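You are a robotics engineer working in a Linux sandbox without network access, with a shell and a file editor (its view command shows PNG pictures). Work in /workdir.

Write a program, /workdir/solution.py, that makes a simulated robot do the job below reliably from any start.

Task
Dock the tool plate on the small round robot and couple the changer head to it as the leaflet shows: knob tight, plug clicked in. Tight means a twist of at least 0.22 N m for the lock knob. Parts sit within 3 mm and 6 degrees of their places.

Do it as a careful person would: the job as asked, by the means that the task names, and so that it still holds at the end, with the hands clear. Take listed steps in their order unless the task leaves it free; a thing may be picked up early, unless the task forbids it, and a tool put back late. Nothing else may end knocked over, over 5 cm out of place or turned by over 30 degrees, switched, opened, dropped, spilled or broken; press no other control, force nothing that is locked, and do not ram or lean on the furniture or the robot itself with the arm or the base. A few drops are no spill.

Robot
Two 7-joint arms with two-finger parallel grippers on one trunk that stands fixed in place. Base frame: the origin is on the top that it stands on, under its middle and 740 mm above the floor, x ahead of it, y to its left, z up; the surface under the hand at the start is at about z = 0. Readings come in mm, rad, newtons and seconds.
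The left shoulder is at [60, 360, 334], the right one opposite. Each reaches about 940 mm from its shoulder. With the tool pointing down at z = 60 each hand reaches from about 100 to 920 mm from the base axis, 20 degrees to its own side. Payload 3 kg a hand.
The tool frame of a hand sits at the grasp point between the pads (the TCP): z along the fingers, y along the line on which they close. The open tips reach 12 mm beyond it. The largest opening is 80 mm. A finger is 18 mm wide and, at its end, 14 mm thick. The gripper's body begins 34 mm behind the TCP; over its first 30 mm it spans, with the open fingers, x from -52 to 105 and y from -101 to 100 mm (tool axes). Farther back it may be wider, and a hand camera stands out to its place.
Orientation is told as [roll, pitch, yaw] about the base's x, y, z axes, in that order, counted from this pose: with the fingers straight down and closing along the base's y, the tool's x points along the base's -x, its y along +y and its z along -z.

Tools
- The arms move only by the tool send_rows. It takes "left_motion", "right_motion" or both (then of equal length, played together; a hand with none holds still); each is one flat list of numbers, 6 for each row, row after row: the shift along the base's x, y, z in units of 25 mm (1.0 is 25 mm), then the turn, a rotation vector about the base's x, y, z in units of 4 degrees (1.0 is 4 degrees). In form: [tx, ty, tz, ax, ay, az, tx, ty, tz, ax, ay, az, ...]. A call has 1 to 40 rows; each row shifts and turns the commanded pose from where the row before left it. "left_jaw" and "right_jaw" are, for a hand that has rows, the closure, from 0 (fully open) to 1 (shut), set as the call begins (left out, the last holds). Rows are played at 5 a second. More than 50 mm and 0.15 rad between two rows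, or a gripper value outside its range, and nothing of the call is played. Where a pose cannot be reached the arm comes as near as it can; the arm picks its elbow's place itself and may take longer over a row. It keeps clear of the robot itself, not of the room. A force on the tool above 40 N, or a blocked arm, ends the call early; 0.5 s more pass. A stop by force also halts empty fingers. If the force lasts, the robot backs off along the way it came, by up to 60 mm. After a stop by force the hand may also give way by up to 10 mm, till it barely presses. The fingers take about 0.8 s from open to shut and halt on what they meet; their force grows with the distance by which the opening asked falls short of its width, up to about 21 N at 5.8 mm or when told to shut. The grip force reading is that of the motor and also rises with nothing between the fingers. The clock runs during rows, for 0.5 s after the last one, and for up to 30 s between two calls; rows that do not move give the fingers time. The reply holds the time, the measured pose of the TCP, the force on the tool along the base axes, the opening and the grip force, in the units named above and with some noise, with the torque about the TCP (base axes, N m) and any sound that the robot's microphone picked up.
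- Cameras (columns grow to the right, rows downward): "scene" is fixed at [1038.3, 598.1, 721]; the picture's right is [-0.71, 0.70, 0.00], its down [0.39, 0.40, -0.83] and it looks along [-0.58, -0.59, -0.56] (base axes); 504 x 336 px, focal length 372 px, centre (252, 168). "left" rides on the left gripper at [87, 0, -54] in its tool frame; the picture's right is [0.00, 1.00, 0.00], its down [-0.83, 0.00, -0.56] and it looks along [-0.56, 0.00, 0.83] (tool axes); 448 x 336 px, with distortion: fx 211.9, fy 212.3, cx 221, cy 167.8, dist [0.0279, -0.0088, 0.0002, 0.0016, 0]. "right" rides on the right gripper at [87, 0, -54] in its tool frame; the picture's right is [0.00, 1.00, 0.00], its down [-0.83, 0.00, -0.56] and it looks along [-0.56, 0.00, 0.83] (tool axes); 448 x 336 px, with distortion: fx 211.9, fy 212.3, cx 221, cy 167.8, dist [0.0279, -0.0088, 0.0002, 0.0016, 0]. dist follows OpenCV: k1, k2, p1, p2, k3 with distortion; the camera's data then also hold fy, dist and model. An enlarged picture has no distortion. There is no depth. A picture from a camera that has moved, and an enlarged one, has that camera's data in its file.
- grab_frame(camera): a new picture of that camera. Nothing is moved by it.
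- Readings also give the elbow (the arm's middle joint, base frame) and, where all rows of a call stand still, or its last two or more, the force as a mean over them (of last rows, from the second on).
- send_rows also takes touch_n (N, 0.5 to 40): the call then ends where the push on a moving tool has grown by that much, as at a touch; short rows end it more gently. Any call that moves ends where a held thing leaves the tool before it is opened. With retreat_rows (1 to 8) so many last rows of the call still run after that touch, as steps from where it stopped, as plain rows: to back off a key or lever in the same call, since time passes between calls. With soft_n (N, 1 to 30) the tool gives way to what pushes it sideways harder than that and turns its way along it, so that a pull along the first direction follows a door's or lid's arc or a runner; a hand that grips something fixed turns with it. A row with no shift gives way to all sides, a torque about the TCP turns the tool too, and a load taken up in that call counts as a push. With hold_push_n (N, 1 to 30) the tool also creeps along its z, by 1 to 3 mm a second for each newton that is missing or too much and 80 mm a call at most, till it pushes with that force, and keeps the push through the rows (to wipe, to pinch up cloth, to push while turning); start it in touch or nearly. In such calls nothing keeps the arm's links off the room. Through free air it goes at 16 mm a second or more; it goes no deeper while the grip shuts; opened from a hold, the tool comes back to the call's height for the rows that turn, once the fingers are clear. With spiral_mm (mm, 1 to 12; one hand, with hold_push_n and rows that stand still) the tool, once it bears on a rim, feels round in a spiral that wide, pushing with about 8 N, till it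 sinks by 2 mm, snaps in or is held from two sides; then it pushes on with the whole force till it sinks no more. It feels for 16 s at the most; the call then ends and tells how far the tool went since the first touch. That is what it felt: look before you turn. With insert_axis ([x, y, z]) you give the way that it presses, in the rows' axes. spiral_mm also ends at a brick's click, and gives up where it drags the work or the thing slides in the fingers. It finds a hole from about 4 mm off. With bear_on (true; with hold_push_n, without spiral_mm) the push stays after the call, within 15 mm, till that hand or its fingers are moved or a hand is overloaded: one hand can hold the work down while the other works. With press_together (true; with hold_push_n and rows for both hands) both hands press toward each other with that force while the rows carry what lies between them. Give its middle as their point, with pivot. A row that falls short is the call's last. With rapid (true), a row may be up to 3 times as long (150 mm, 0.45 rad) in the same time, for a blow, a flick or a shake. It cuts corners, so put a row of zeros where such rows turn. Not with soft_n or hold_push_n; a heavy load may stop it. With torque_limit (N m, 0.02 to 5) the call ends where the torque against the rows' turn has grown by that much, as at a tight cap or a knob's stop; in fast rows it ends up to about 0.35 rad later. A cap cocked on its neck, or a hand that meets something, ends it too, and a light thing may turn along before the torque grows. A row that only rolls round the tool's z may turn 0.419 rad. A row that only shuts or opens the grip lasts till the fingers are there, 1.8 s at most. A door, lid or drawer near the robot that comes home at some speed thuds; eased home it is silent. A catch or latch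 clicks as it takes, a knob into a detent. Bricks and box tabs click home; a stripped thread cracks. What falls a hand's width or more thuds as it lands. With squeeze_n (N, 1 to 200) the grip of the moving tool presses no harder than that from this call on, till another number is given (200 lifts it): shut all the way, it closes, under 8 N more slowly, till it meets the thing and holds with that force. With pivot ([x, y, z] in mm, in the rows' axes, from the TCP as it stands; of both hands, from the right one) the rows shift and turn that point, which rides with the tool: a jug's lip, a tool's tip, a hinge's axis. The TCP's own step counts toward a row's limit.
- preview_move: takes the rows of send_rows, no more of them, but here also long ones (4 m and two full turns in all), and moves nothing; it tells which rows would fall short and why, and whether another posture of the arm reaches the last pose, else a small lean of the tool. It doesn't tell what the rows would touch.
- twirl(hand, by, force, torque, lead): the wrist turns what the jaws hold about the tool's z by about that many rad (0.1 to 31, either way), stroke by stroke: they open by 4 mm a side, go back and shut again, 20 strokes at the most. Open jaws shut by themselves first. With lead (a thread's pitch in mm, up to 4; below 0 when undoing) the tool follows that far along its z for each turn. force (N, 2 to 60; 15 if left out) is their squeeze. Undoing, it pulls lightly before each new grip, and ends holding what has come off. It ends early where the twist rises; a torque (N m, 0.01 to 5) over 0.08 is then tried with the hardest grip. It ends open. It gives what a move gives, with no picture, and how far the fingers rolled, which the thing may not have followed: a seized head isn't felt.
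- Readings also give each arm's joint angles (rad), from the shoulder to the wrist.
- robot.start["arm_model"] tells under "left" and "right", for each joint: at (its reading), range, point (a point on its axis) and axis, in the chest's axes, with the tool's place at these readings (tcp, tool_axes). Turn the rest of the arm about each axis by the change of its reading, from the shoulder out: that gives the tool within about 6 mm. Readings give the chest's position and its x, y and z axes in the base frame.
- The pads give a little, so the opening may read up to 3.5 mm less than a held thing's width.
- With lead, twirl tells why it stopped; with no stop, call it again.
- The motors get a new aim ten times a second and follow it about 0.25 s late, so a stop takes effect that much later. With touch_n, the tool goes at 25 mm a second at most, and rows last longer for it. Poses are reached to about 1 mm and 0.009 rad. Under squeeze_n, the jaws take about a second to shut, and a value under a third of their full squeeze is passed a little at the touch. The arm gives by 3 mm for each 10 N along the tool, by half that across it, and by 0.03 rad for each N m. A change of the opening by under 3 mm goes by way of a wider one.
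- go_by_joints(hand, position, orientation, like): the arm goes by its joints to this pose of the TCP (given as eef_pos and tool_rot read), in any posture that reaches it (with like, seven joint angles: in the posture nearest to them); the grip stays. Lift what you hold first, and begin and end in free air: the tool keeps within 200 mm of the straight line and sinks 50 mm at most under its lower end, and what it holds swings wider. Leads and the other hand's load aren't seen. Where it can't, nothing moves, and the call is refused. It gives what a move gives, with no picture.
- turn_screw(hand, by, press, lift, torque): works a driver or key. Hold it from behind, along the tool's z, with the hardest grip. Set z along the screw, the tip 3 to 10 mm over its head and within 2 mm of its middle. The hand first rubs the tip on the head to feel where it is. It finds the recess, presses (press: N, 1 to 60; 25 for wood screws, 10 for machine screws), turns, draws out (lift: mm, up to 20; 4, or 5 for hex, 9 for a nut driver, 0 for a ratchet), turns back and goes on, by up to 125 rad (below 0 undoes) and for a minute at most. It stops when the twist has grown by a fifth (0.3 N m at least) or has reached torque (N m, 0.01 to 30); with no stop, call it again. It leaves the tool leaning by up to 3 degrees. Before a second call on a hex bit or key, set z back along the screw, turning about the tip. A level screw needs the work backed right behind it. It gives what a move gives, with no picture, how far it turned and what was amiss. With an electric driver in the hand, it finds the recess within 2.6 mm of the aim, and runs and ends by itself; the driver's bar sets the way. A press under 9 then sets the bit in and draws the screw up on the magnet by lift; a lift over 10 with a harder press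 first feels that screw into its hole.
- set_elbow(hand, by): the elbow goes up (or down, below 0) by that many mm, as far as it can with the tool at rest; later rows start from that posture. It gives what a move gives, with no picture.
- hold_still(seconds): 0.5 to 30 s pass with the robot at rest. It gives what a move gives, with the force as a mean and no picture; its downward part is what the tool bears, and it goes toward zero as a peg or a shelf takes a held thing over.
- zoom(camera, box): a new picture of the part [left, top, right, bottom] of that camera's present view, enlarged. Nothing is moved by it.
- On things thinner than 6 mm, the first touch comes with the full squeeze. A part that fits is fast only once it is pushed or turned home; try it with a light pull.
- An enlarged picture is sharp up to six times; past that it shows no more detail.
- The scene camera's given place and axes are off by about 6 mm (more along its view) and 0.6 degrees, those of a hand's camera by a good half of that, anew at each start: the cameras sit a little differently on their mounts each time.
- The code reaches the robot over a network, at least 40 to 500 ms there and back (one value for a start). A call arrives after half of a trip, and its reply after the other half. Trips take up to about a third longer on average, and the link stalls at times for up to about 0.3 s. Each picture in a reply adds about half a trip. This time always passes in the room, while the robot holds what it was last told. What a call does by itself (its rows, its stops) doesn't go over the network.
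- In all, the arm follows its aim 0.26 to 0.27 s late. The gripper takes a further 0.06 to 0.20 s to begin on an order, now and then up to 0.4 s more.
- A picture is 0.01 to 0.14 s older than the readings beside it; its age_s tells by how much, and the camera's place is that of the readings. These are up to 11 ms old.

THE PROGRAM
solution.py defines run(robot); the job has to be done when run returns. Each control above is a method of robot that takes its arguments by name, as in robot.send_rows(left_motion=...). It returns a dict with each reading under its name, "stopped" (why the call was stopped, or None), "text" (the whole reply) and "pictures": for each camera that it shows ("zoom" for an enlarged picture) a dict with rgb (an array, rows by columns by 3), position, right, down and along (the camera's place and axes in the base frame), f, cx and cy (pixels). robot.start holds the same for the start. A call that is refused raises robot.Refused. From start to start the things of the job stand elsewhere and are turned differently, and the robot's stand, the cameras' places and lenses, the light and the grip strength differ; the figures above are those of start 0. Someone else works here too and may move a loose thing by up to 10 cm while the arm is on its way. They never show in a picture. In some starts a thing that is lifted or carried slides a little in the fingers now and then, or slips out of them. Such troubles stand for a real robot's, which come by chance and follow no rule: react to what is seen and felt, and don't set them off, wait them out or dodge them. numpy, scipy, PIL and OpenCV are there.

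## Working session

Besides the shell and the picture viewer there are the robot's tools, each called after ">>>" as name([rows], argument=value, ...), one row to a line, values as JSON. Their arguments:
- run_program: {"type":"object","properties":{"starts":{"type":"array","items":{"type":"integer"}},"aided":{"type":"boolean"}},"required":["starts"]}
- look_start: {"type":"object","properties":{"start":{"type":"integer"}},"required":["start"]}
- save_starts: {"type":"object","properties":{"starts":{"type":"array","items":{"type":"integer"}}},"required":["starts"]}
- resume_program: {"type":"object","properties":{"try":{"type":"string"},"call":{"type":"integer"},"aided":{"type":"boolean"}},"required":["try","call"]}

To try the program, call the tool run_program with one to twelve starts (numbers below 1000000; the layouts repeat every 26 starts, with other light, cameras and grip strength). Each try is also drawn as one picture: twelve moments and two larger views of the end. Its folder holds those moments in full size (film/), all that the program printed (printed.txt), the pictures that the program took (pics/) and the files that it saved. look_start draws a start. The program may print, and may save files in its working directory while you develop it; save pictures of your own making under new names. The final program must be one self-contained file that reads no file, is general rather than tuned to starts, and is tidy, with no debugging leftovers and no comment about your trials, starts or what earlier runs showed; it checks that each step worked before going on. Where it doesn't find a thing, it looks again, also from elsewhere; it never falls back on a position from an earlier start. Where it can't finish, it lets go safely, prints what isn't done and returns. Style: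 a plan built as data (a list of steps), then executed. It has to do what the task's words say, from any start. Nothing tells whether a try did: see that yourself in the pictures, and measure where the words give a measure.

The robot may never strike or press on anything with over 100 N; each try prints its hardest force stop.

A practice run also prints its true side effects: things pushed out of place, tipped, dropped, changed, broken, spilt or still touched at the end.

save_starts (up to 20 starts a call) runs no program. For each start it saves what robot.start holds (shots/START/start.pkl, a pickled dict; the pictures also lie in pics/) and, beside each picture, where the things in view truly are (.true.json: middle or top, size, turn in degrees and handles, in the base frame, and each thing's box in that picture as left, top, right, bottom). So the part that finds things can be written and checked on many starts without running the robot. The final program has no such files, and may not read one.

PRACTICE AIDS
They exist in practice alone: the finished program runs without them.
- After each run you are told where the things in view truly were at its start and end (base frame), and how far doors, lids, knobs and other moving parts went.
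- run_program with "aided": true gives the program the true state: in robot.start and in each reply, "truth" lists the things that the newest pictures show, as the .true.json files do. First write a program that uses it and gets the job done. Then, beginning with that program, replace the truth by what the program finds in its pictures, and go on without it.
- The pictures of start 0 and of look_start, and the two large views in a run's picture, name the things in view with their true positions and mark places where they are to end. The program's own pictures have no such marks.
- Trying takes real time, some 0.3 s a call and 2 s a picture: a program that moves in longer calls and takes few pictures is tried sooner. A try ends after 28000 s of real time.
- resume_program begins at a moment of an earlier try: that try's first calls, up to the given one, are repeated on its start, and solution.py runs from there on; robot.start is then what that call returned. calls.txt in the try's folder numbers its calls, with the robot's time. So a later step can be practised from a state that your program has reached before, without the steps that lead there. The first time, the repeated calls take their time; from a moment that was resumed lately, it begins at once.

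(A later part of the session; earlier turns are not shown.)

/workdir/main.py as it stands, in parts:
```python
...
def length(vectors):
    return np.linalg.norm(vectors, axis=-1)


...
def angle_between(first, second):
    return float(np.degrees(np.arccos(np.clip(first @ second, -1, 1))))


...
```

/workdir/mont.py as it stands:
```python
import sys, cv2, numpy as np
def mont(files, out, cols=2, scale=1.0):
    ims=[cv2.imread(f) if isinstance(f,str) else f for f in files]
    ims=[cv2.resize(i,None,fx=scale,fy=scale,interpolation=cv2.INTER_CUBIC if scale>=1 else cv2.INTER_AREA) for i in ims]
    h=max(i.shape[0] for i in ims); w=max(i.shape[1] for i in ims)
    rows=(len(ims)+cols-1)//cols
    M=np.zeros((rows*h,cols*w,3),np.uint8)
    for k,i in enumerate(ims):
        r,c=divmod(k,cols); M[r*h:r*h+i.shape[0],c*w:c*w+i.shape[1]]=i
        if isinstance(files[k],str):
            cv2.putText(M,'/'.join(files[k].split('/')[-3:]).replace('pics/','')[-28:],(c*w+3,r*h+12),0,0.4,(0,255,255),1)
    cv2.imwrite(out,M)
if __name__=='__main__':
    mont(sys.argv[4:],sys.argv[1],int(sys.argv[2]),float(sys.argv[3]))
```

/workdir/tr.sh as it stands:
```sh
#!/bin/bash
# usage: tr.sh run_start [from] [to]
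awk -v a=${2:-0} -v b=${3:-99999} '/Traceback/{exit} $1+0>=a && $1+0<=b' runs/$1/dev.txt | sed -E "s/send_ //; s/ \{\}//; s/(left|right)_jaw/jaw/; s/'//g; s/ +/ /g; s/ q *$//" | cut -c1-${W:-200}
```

View /workdir/v/a.png

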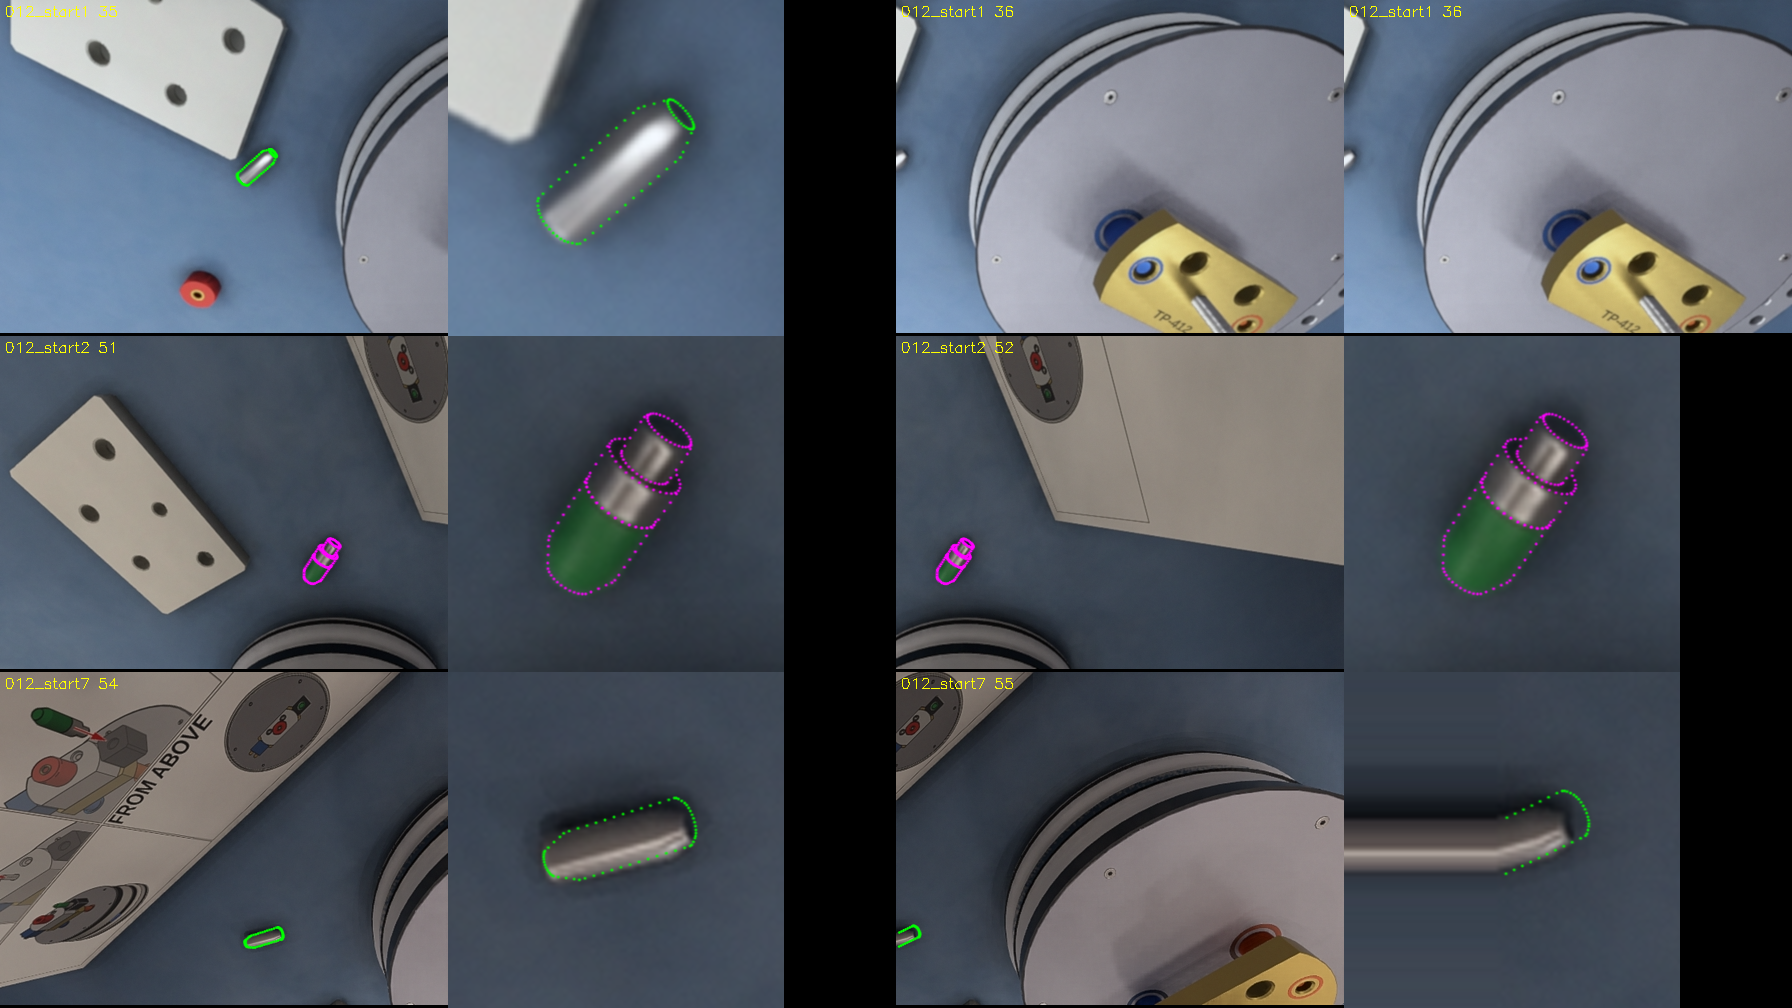

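```bash
cd /workdir && cat > dev/slides.py <<'EOF'
exec(open('/workdir/dev/core.py').read())
for d in sorted(glob.glob('/workdir/runs/%s_start*'%sys.argv[1]),key=lambda x:int(x.split('start')[1])):
    L=pickle.load(open(d+'/log.pkl','rb')); S=L['snaps']; out=[]
    for a,b in zip(S,S[1:]):
        if a['name']=='look_in_hand' and b['held']:
            D=b['held'][1][:3,3]-a['held'][1][:3,3]; ang=angle_between(a['held'][1][:3,2],b['held'][1][:3,2])
            out.append('%s(%.1f,%.1f,%.1f|%.0f)'%(a['held'][0][:5],*D,ang) if length(D)>1.2 or ang>1.5 else '.')
    print(d[-8:],' '.join(out),'| grip N',[round(m[3][m[1]+'_grasp_force']) for m in L['moves'] if m[2].get(m[1]+'_jaw')==1.0])
EOF
python3 dev/slides.py 012; W=200 ./tr.sh 012_start7 295 660 | grep -v " pic \|spot\|preview" | sed -E 's/F \[[^]]*\] //; s/ q \[[^]]*\]//' | grep -v " [lr] 1 \[" | grep -v "TROUBLE [fps]\|^ [0-9.]* [a-z_]* pin [12]$" | head -90
```

```text
2_start1 . . . | grip N [40, 40, 40, 40]
2_start2 . . . pin 1(-1.4,-0.1,0.1|0) . . . | grip N [25, 24, 25, 25, 25, 25, 25, 25]
2_start3 . . . . . head(1.2,-0.9,0.2|0) . plug(-1.7,-0.6,0.5|0) | grip N [44, 44, 44, 44, 44, 44, 44, 44]
2_start4 blue (1.5,0.2,0.0|0) . . . pin 2(-1.3,0.3,-0.1|0) . | grip N [22, 22, 22, 22, 22, 22]
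2_start5 . . . pin 1(-1.2,-0.5,0.1|0) . . . . | grip N [27, 27, 27, 28, 27, 26, 27, 27]
2_start6 . . . . . . | grip N [42, 42, 42, 42, 42, 42]
2_start7 . . plate(1.4,0.0,-0.3|0) . pin 1(-1.5,0.4,-0.2|0) pin 2(-1.3,-0.2,0.2|0) | grip N [22, 22, 22, 22, 22, 22, 22, 22, 22]
2_start8 . . . . . . . . | grip N [39, 39, 39, 39, 39, 39, 39, 39]
2_start9 . . . . . . | grip N [22, 22, 22, 22, 21, 22]
_start10 . | grip N [26]
_start11 . . | grip N [26, 26]
_start12 . . plate(-0.6,1.1,-0.2|0) . . . . . | grip N [26, 26, 25, 26, 26, 26, 26, 26]
 296.7 => look_again pin@[47.2, -126.5, -0.0] y0.0 t0.0 s0.67 cpu 0.1
 298.0 l 3 {jaw: 1.0} [47.1, -127.7, 28.0] [-0.4, -4.9, 90.0] w 11.2
 299.4 l 3 [47.3, -128.0, 81.7] [0.1, -5.0, 90.0] w 0.2
 300.8 => fetch cpu 6.2
 300.8 l 29 [47.0, -128.2, 82.6] [0.1, -5.0, 89.9] w 0.2 row 1 (left hand): the held thing left the tool; the commanded pose is now the measu
 304.2 TROUBLE line_up stopped in row 1 (left hand): the held thing left the tool; the commanded pose is now the measured one
 304.2 recover
 304.2 l 17 {jaw: 0.0} [112.7, -90.9, 215.6] [0.2, -15.3, -150.1] w 80.1 
 310.4 l 13 {jaw: 0.6} [48.0, -127.0, 83.6] [-0.1, -10.0, 119.7] w 31.7 
 317.7 pick pin 1 left c35 [47.0, -127.0, 29.0, -240.0, -10.0] w12 dTrue
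 317.7 => look_again pin@[47.4, -127.0, 0.0] y0.0 t0.0 s0.71 cpu 0.1
 319.9 l 10 {touch_n: 6} [47.7, -128.4, 28.7] [0.0, -10.0, 119.9] w 31.7
 322.6 => look_again pin@[47.2, -126.1, 0.0] y0.0 t0.0 s0.61 cpu 0.1
 323.9 l 3 {jaw: 1.0} [47.0, -127.4, 29.0] [0.0, -10.0, 120.2] w 11.2
 325.6 l 3 [46.8, -126.7, 84.2] [0.0, -10.0, 120.2] w 11.2
 327.1 => fetch cpu 4.7
 327.1 l 18 [400.3, -307.6, 59.2] [-0.1, -10.0, 150.2] w 11.2 
 452.3 look_in_hand
 452.3 => look_in_hand pin@[4.3, 0.5, 29.2] y180.0 t170.3 s0.78 lean 9.7 cpu 0.7
 452.3 l 3 [398.9, -307.9, 36.5] [-0.2, -9.6, 150.2] w 11.2
 454.6 l 9 {touch_n: 3} [399.6, -308.6, 29.0] [-0.2, -9.6, 150.2] w 11.2 q TOUCH 
 457.0 let_go
 457.0 l 3 {jaw: 0.7} [398.9, -308.7, 28.7] [0.3, -9.4, 150.1] w 24.1
 458.3 l 3 [399.2, -308.5, 84.7] [0.3, -9.4, 150.1] w 24.1
 459.6 => set_down cpu 135.3
 459.6 TROUBLE line_up the pin 1 has to be gripped anew
 459.6 recover
 459.6 l 40 [419.5, 179.6, 329.5] [0.1, -0.4, 40.3] w 24.1 
 476.2 l 5 [416.7, 231.1, 329.9] [-0.3, 0.1, 69.7] w 24.1
 477.9 r 11 {jaw: 0.6} [398.8, -309.0, 83.6] [0.0, 4.9, 74.8] w 31.9 
 481.9 pick pin 1 right c35 [399.0, -308.0, 28.0, 75.0, 5.0] w12 dTrue
 481.9 => look_again pin@[398.7, -308.6, -0.0] y-75.0 t0.0 s0.81 cpu 0.1
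 483.2 r 10 {touch_n: 6} [399.1, -309.3, 28.0] [0.1, 5.0, 75.2] w 31.9
 486.0 => look_again pin@[398.2, -309.3, -0.0] y-75.0 t0.0 s0.63 cpu 0.1
 488.2 r 3 {jaw: 1.0} [396.8, -309.0, 29.5] [0.1, 5.0, 74.7] w 11.3
 490.7 r 3 [397.5, -307.8, 83.3] [0.1, 5.0, 74.7] w 11.3
 492.1 => fetch cpu 8.0
 492.1 r 15 [334.3, -58.6, 190.8] [0.1, 5.0, 74.7] w 11.3 
 496.9 r 2 {touch_n: 5} [335.3, -59.3, 178.5] [-0.4, 5.0, 74.6] w 11.3
 498.1 look_in_hand
 498.1 => look_in_hand pin@[-4.2, 0.3, 29.1] y180.0 t175.4 s0.82 lean 4.6 cpu 0.4
 498.1 adjust plate 
 498.1 => adjust plate@[338.5, -85.0, 124.0] y-45.0 t0.0 s0.83 cpu 0.1
 498.1 r 1 {touch_n: 5} [334.8, -62.2, 172.8] [-0.3, 4.5, 74.6] w 11.3
 500.7 lower pin 1 8
 500.7 r 11 {touch_n: 8} [335.9, -62.5, 157.0] [0.2, 4.5, 74.6] w 11.3 TOUCH 
 503.7 => lower foot 127.6 seat 128.0 cpu 0.0
 504.6 let_go
 504.6 r 3 {jaw: 0.7} [333.7, -62.4, 157.4] [-0.4, 4.5, 74.6] w 24.4
 506.0 r 3 [333.2, -61.4, 211.8] [0.1, 4.4, 74.6] w 24.4
 507.3 => confirm pin@[334.5, -61.3, 128.0] y-45.0 t0.0 s0.36 seat [335. -60.2 128. ] cpu 0.1
 507.3 => carry_out cpu 167.0
 507.3 r 9 {jaw: 0.6} [72.9, 207.8, 85.5] [0.1, -9.9, 105.1] w 32.2
 515.1 pick pin 2 right c47 [75.0, 211.0, 29.0, 105.0, -10.0] w12 dTrue
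 515.1 => look_again pin@[75.8, 210.2, -0.0] y0.0 t0.0 s0.73 cpu 0.1
 517.5 r 10 {touch_n: 6} [76.6, 212.3, 28.3] [0.1, -10.0, 105.0] w 32.2
 520.2 => look_again pin@[76.3, 208.8, -0.0] y0.0 t0.0 s0.72 cpu 0.2
 523.3 r 3 {jaw: 1.0} [76.6, 208.9, 29.1] [-0.4, -9.7, 104.6] w 11.2
 524.7 r 3 [77.2, 209.2, 85.1] [0.1, -9.9, 104.6] w 11.2
 526.0 => fetch cpu 4.4
 538.9 l 4 [416.5, 229.3, 471.4] [0.0, 0.0, 70.0] w 24.1
 556.4 r 6 [264.9, 194.7, 59.6] [0.0, -9.8, 119.5] w 11.2
 598.1 look_in_hand
 598.1 => look_in_hand pin@[3.6, -0.1, 28.8] y180.0 t170.1 s0.84 lean 9.9 cpu 0.7
 598.1 r 3 [264.8, 193.5, 37.1] [-0.2, -10.1, 120.1] w 11.2
 600.4 r 9 {touch_n: 3} [265.1, 193.3, 28.9] [-0.2, -10.1, 120.1] w 11.2 q TOUCH 
 602.6 let_go
 602.6 r 3 {jaw: 0.7} [265.2, 193.3, 28.9] [0.1, -9.7, 120.0] w 24.2
 603.9 r 3 [264.7, 193.1, 83.3] [0.1, -9.7, 119.9] w 24.2
 605.3 => set_down cpu 52.8
 605.3 TROUBLE line_up the pin 2 has to be gripped anew
 605.3 recover
 605.3 r 2 {jaw: 0.6} [264.3, 195.3, 82.4] [0.1, -0.2, 120.0] w 32.1
 611.5 pick pin 2 right c31 [265.0, 195.0, 28.0, 120.0, 0.0] w12 dTrue
 611.5 => look_again pin@[264.0, 194.9, 0.0] y105.0 t0.0 s0.70 cpu 0.1
 612.9 r 10 {touch_n: 6} [263.2, 194.2, 27.0] [0.1, -0.2, 120.0] w 32.1
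 615.6 => look_again pin@[264.4, 193.4, 0.0] y105.0 t0.0 s0.66 cpu 0.1
 616.9 r 3 {jaw: 1.0} [264.8, 193.8, 27.1] [0.1, -0.2, 120.0] w 11.1
 618.6 r 3 [263.6, 193.9, 81.5] [0.1, -0.2, 120.0] w 11.1
 620.0 => fetch cpu 5.2
 620.0 r 27 [385.5, 58.1, 170.0] [0.1, -0.3, 101.2] w 0.0 row 11 (right hand): the held thing left the tool; the commanded pose is now the me
 629.8 TROUBLE line_up stopped in row 11 (right hand): the held thing left the tool; the commanded pose is now the measured one
 629.8 recover
 629.8 l 25 [417.6, 229.0, 470.1] [0.1, 0.1, -110.0] w 24.1 
 636.8 r 11 {jaw: 0.0} [399.9, 59.2, 226.7] [-0.1, -0.1, -179.7] w 79.5 
 640.0 r 8 {jaw: 0.6} [318.6, 147.2, 82.3] [0.4, -0.2, -119.6] w 31.9
 644.6 pick pin 2 right c29 [320.0, 147.0, 28.0, 240.0, 0.0] w12 dTrue
 644.6 TROUBLE look_again the pin 2 is not where it was
 644.6 recover
 644.6 r 1 {jaw: 0.6} [320.7, 154.0, 81.5] [-0.1, 0.0, -119.8] w 31.9
```

```bash
cd /workdir && wc -l src/*.py && cat src/1_geometry.py src/2_shapes.py
```

```text
  104 src/1_geometry.py
  204 src/2_shapes.py
  460 src/3_vision.py
  188 src/4_arm.py
  287 src/5_plan.py
  477 src/6_job.py
 1720 total
"""Dock the tool plate on the round robot and couple the changer head to it.

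Lengths are in mm and angles in degrees, in the robot's base frame, unless a name says otherwise.
A pose is a 4 x 4 matrix. A hand's state is (x, y, z, yaw, pitch): its fingers always close level.
"""
import copy
import itertools
from dataclasses import dataclass, field
from functools import lru_cache

import cv2
import numpy as np
from numpy.lib.stride_tricks import sliding_window_view
from scipy.ndimage import gaussian_filter1d
from scipy.optimize import least_squares
from scipy.spatial import ConvexHull
from scipy.spatial.distance import cdist
from scipy.spatial.transform import Rotation


class Trouble(Exception):
    """Something did not work out; the step may be tried again."""


# ------------------------------------------------------------------------------------ geometry

UP = np.array([0.0, 0.0, 1.0])
TOOL_DOWN = np.diag([-1.0, 1.0, -1.0, 1.0])


def pose(place=(0, 0, 0), yaw=0.0, pitch=0.0, roll=0.0):
    matrix = np.eye(4)
    matrix[:3, :3] = Rotation.from_euler("xyz", [roll, pitch, yaw], degrees=True).as_matrix()
    matrix[:3, 3] = place
    return matrix


def tool_poses(states):
    """The tool's poses for an array of hand states."""
    states = np.reshape(states, (-1, 5))
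    matrices = np.tile(np.eye(4), (len(states), 1, 1))
    matrices[:, :3, :3] = Rotation.from_euler("yz", states[:, [4, 3]], degrees=True).as_matrix()
    matrices[:, :3, 3] = states[:, :3]
    return matrices @ TOOL_DOWN


def state_of(tool):
    """The hand state nearest to a pose of the tool."""
    turn = (tool @ TOOL_DOWN)[:3, :3]
    angles = np.degrees([np.arctan2(-turn[0, 1], turn[1, 1]), np.arctan2(-turn[2, 0], turn[2, 2])])
    return np.r_[tool[:3, 3], angles]


def nudge(offsets):
    """A small motion, given as a shift and a rotation vector."""
    matrix = np.eye(4)
    matrix[:3, :3] = cv2.Rodrigues(np.radians(offsets[3:]))[0]
    matrix[:3, 3] = offsets[:3]
    return matrix


def inverse(matrix):
    return np.linalg.inv(matrix)


def moved(matrix, points):
    return np.asarray(points, float) @ matrix[:3, :3].T + matrix[:3, 3]


def length(vectors):
    return np.linalg.norm(vectors, axis=-1)


def unit(vectors):
    return vectors / np.maximum(length(vectors), 1e-9)[..., None]


def heading(vector):
    return np.degrees(np.arctan2(vector[..., 1], vector[..., 0]))


def direction(yaw):
    return np.array([np.cos(np.radians(yaw)), np.sin(np.radians(yaw)), 0.0])


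def wrapped(angle):
    return (angle + 180) % 360 - 180


def angle_between(first, second):
    return float(np.degrees(np.arccos(np.clip(first @ second, -1, 1))))


def hull_of(*groups):
    """The corners of the least convex area that holds some groups of flat points."""
    points = np.vstack(groups).astype(np.float32)
    return cv2.convexHull(points)[:, 0] if len(points) else points


def thinned(points, step):
    """Indices of about one point for each cube of the given size."""
    return np.unique(np.floor(points / step + 0.37).astype(int), axis=0, return_index=True)[1]


# -------------------------------------------------------------------------------------- shapes

CAMERA_IN_TOOL = np.array([[0, -0.827, -0.562, 87], [1, 0, 0, 0], [0, -0.562, 0.827, -54], [0, 0, 0, 1]])


class Solid:
    """A convex piece of one colour."""

    def __init__(self, colour, *corners):
        self.colour = colour
        self.hull = ConvexHull(np.vstack(corners))
        self.corners = self.hull.points[self.hull.vertices]
        self.planes = np.unique(self.hull.equations.round(4) + 0.0, axis=0)

    def edges(self, step):
        """Rows of: a point on an edge, the edge's direction, the normals of its two faces."""
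        hull, rows = self.hull, []
        for face, others in enumerate(hull.neighbors):
            for other in others[others > face]:
                first, second = hull.equations[[face, other], :3]
                if first @ second < 0.99999:
                    a, b = hull.points[np.intersect1d(hull.simplices[face], hull.simplices[other])]
                    count = max(1, round(length(b - a) / step))
                    rows += [np.r_[a + (b - a) * (i + 0.5) / count, unit(b - a), first, second]
                             for i in range(count)]
        return np.array(rows)

    def faces(self, step):
        """Rows of: a point on the surface, the normal there."""
        rows = []
        for (a, b, c), plane in zip(self.hull.points[self.hull.simplices], self.hull.equations):
            count = int(2 * max(length(b - a), length(c - a)) / step) + 1
            u, v = (np.mgrid[:count, :count].reshape(2, -1, 1) + 1 / 3) / count
            points = (a + u * (b - a) + v * (c - a))[(u + v)[:, 0] < 1]
            rows.append(np.c_[points, np.tile(plane[:3], (len(points), 1))])
        rows = np.vstack(rows)
        return rows[thinned(rows[:, :3], step)]

    def distance(self, points):
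        """How far points lie outside: exact over a face, too small beside an edge."""
        return (points @ self.planes[:, :3].T + self.planes[:, 3]).max(-1)

    def hides(self, points, eye):
        height = points @ self.planes[:, :3].T + self.planes[:, 3] + 0.3
        climb = (eye - points) @ self.planes[:, :3].T
        crossing = -height / np.where(np.abs(climb) < 1e-9, 1e-9, climb)
        enter = np.where(climb < 0, crossing, 0).max(1)
        return enter < np.where(climb >= 0, crossing, 1).min(1)


@dataclass
class Mark:
    """A ring on a top face or, with no inner radius, a rim such as the mouth of a hole."""
    centre: tuple
    outer: float
    inner: float = 0.0
    colour: str = ""


class Shape:
    """A thing's solids and marks, with points on its edges and faces. Its foot is at z = 0.

    Solids given as bulk take up room, but are too rough to be matched with pictures.
    """

    def __init__(self, solids, marks=(), step=2.5, bulk=()):
        self.solids, self.marks = [*solids, *bulk], marks
        self.corners = np.vstack([solid.corners for solid in self.solids])
        low, high = self.corners.min(0), self.corners.max(0)
        self.size, self.middle = high - low, (low + high) / 2
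        self.radius = length(self.corners - self.middle).max()
        edges, faces, colours = [solid.edges(step) for solid in solids], [], []
        for solid in solids:
            rows = solid.faces(step)
            for mark in marks:
                rows = rows[length(rows[:, :3] - mark.centre) > mark.outer + 1]
            faces.append(rows)
            colours += [solid.colour] * len(rows)
        for mark in marks:
            out, up = circle(1, 0, 28), np.tile(UP, (28, 1))
            edges += [np.c_[mark.centre + radius * out, np.cross(up, out), up, up]
                      for radius in (mark.inner, mark.outer) if radius]
            if mark.colour:
                faces.append(np.c_[mark.centre + (mark.inner + mark.outer) / 2 * out, up])
                colours += [mark.colour] * 28
        self.edges, self.faces, self.colours = np.vstack(edges), np.vstack(faces), np.array(colours)
        skin = np.vstack([self.corners, self.edges[:, :3], self.faces[:, :3]]
                         + [solid.faces(step)[:, :3] for solid in bulk])
        self.skin = skin[thinned(skin, max(step, 4))]

    def distance(self, points):
        return np.min([solid.distance(points) for solid in self.solids], axis=0)

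    def hides(self, points, eye):
        hidden = length(np.cross(unit(points - eye), self.middle - eye)) < self.radius
        if hidden.any():
            hidden[hidden] = np.any([solid.hides(points[hidden], eye) for solid in self.solids], axis=0)
        return hidden


def circle(radius, z, count=32):
    return np.array([radius * direction(360 * i / count) + z * UP for i in range(count)])


def box(x, y, z):
    return np.array(list(itertools.product(x, y, z)), float)


def turned(colour, *profile, count=32):
    """A round solid from pairs of radius and height."""
    return Solid(colour, *[circle(radius, z, count) for radius, z in profile])


def oval(colour, radius, half_width, height):
    """A disc with two flat sides."""
    limit = np.degrees(np.arcsin(half_width / radius))
    rim = np.array([side * radius * direction(a) for a in np.linspace(-limit, limit, 13) for side in (1, -1)])
    return Solid(colour, rim, rim + height * UP)


def rest_post(colour, spigot, pin):
    return Shape([turned(colour, (spigot - 1.2, 0), (spigot, 1.5), (spigot, 12)),
                  turned(colour, (10, 12), (10, 36)),
                  turned(colour, (pin, 36), (pin, 45), (pin - 1.5, 49))])


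@lru_cache(None)
def hand_shape(opening, with_camera=True):
    """The gripper, in the tool's frame."""
    gap = opening / 2
    fingers = [Solid("", box((-9, 9), (side * gap, side * (gap + 14)), (-8, 12)),
                     box((-10.5, 10.5), (side * (gap + 13), side * (gap + 28)), (-34,))) for side in (1, -1)]
    palm = Solid("", box((-19, 19), (-101, 101), (-34,)), box((-32, 32), (-103, 103), (-85, -160)))
    sensor = Solid("", box((-52, -20), (-16, 16), (-78, -42)))
    camera = Solid("", moved(CAMERA_IN_TOOL, box((-13, 13), (-13, 13), (-25, 0))))
    stalk = Solid("", box((88,), (-6, 6), (-76, -62)), box((28,), (-6, 6), (-96, -80)))
    return Shape(fingers + [palm, sensor] + [camera, stalk] * with_camera, step=12)


ROUND_PARTS = ("blue post", "orange post", "pin", "knob", "plug")
PIN_HOLES = [(-20, 15), (20, 15)]
RINGS = [Mark((-38, 0, 100), 14.95, 12, "blue ink"), Mark((38, 0, 100), 14.95, 12, "orange ink")]
DRUM = [turned("grey", (118, 88), (118, 100), count=72), turned("", (126, 10), (126, 45), (118, 86), count=72)]
SHAPES = {
    "drum": Shape(DRUM, step=10),
    "round robot": Shape([], [Mark((0, 0, 100), 118), *RINGS], step=10, bulk=DRUM),
    "blue post": rest_post("blue", 6, 5),
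    "orange post": rest_post("orange", 5, 3.5),
    "plate": Shape(
        [oval("gold", 51.6, 26.8, 16), turned("", (3.8, 16), (3.8, 54), count=16)],
        [Mark((-38, 0, 16), 8.4, 6.7, "not gold"), Mark((38, 0, 16), 8.4, 6.7)]
        + [Mark((*hole, 16), 7.3) for hole in PIN_HOLES], step=3),
    "pin": Shape([turned("steel", (5, 0), (6, 1), (6, 30), (3.5, 36))]),
    "head": Shape(
        [oval("grey", 45.8, 26.7, 26), Solid("blue", box((-75.5, -45), (-16.8, 16.8), (0, 21.5))),
         Solid("black", box((45.7, 81.8), (-17.8, 17.8), (0, 26)))],
        [Mark((0, 0, 26), 5.5), Mark((64, 0, 26), 7.3)] + [Mark((*hole, 26), 7.3) for hole in PIN_HOLES], step=3,
        bulk=[Solid("", box((-87, -75), (-13, 13), (6, 16)))]),
    "knob": Shape([turned("red", (17.2, 0), (16.7, 18))], [Mark((0, 0, 18), 6.4, 4.4, "gold")]),
    "plug": Shape([turned("", (5.5, 0), (6, 1), (6, 10)), turned("", (9, 10), (9, 20.1)),
                   turned("green", (8.9, 20.1), (8.9, 37.1), (5.8, 43.2))]),
    "holder": Shape([Solid("white", box((-75, 75), (-50, 50), (0, 18)))], step=8),
    "leaflet": Shape([Solid("white", box((-210, 210), (-96, -94), (0,)), box((-210, 210), (94, 96), (265,)))],
                     step=14),
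    "mast": Shape([turned("", (55, 0), (55, 50)), Solid("", box((-130, 70), (-35, 35), (50, 115))),
                   Solid("", circle(22, 115, 12), circle(22, 800, 12) - (165, 0, 0))], step=14),
    "arm base": Shape([turned("", (80, 0), (70, 400)), Solid("", box((-155, 0), (-95, 95), (0, 110)))], step=20),
}


@dataclass
class Thing:
    """A shape at a pose."""
    name: str
    pose: np.ndarray
    shape: Shape = None
    score: float = 0.0

    def __post_init__(self):
        self.shape = self.shape or SHAPES[self.name]

    @property
    def middle(self):
        return moved(self.pose, self.shape.middle)

    @property
    def skin(self):
        return moved(self.pose, self.shape.skin)

    def at(self, new_pose):
        return Thing(self.name, new_pose, self.shape, self.score)

    def distance(self, points):
        return self.shape.distance(moved(inverse(self.pose), points))

    def hides(self, points, eye):
        back = inverse(self.pose)
        return self.shape.hides(moved(back, points), moved(back, eye))


def upright(thing):
    return thing.pose[2, 2] > 0.95
```

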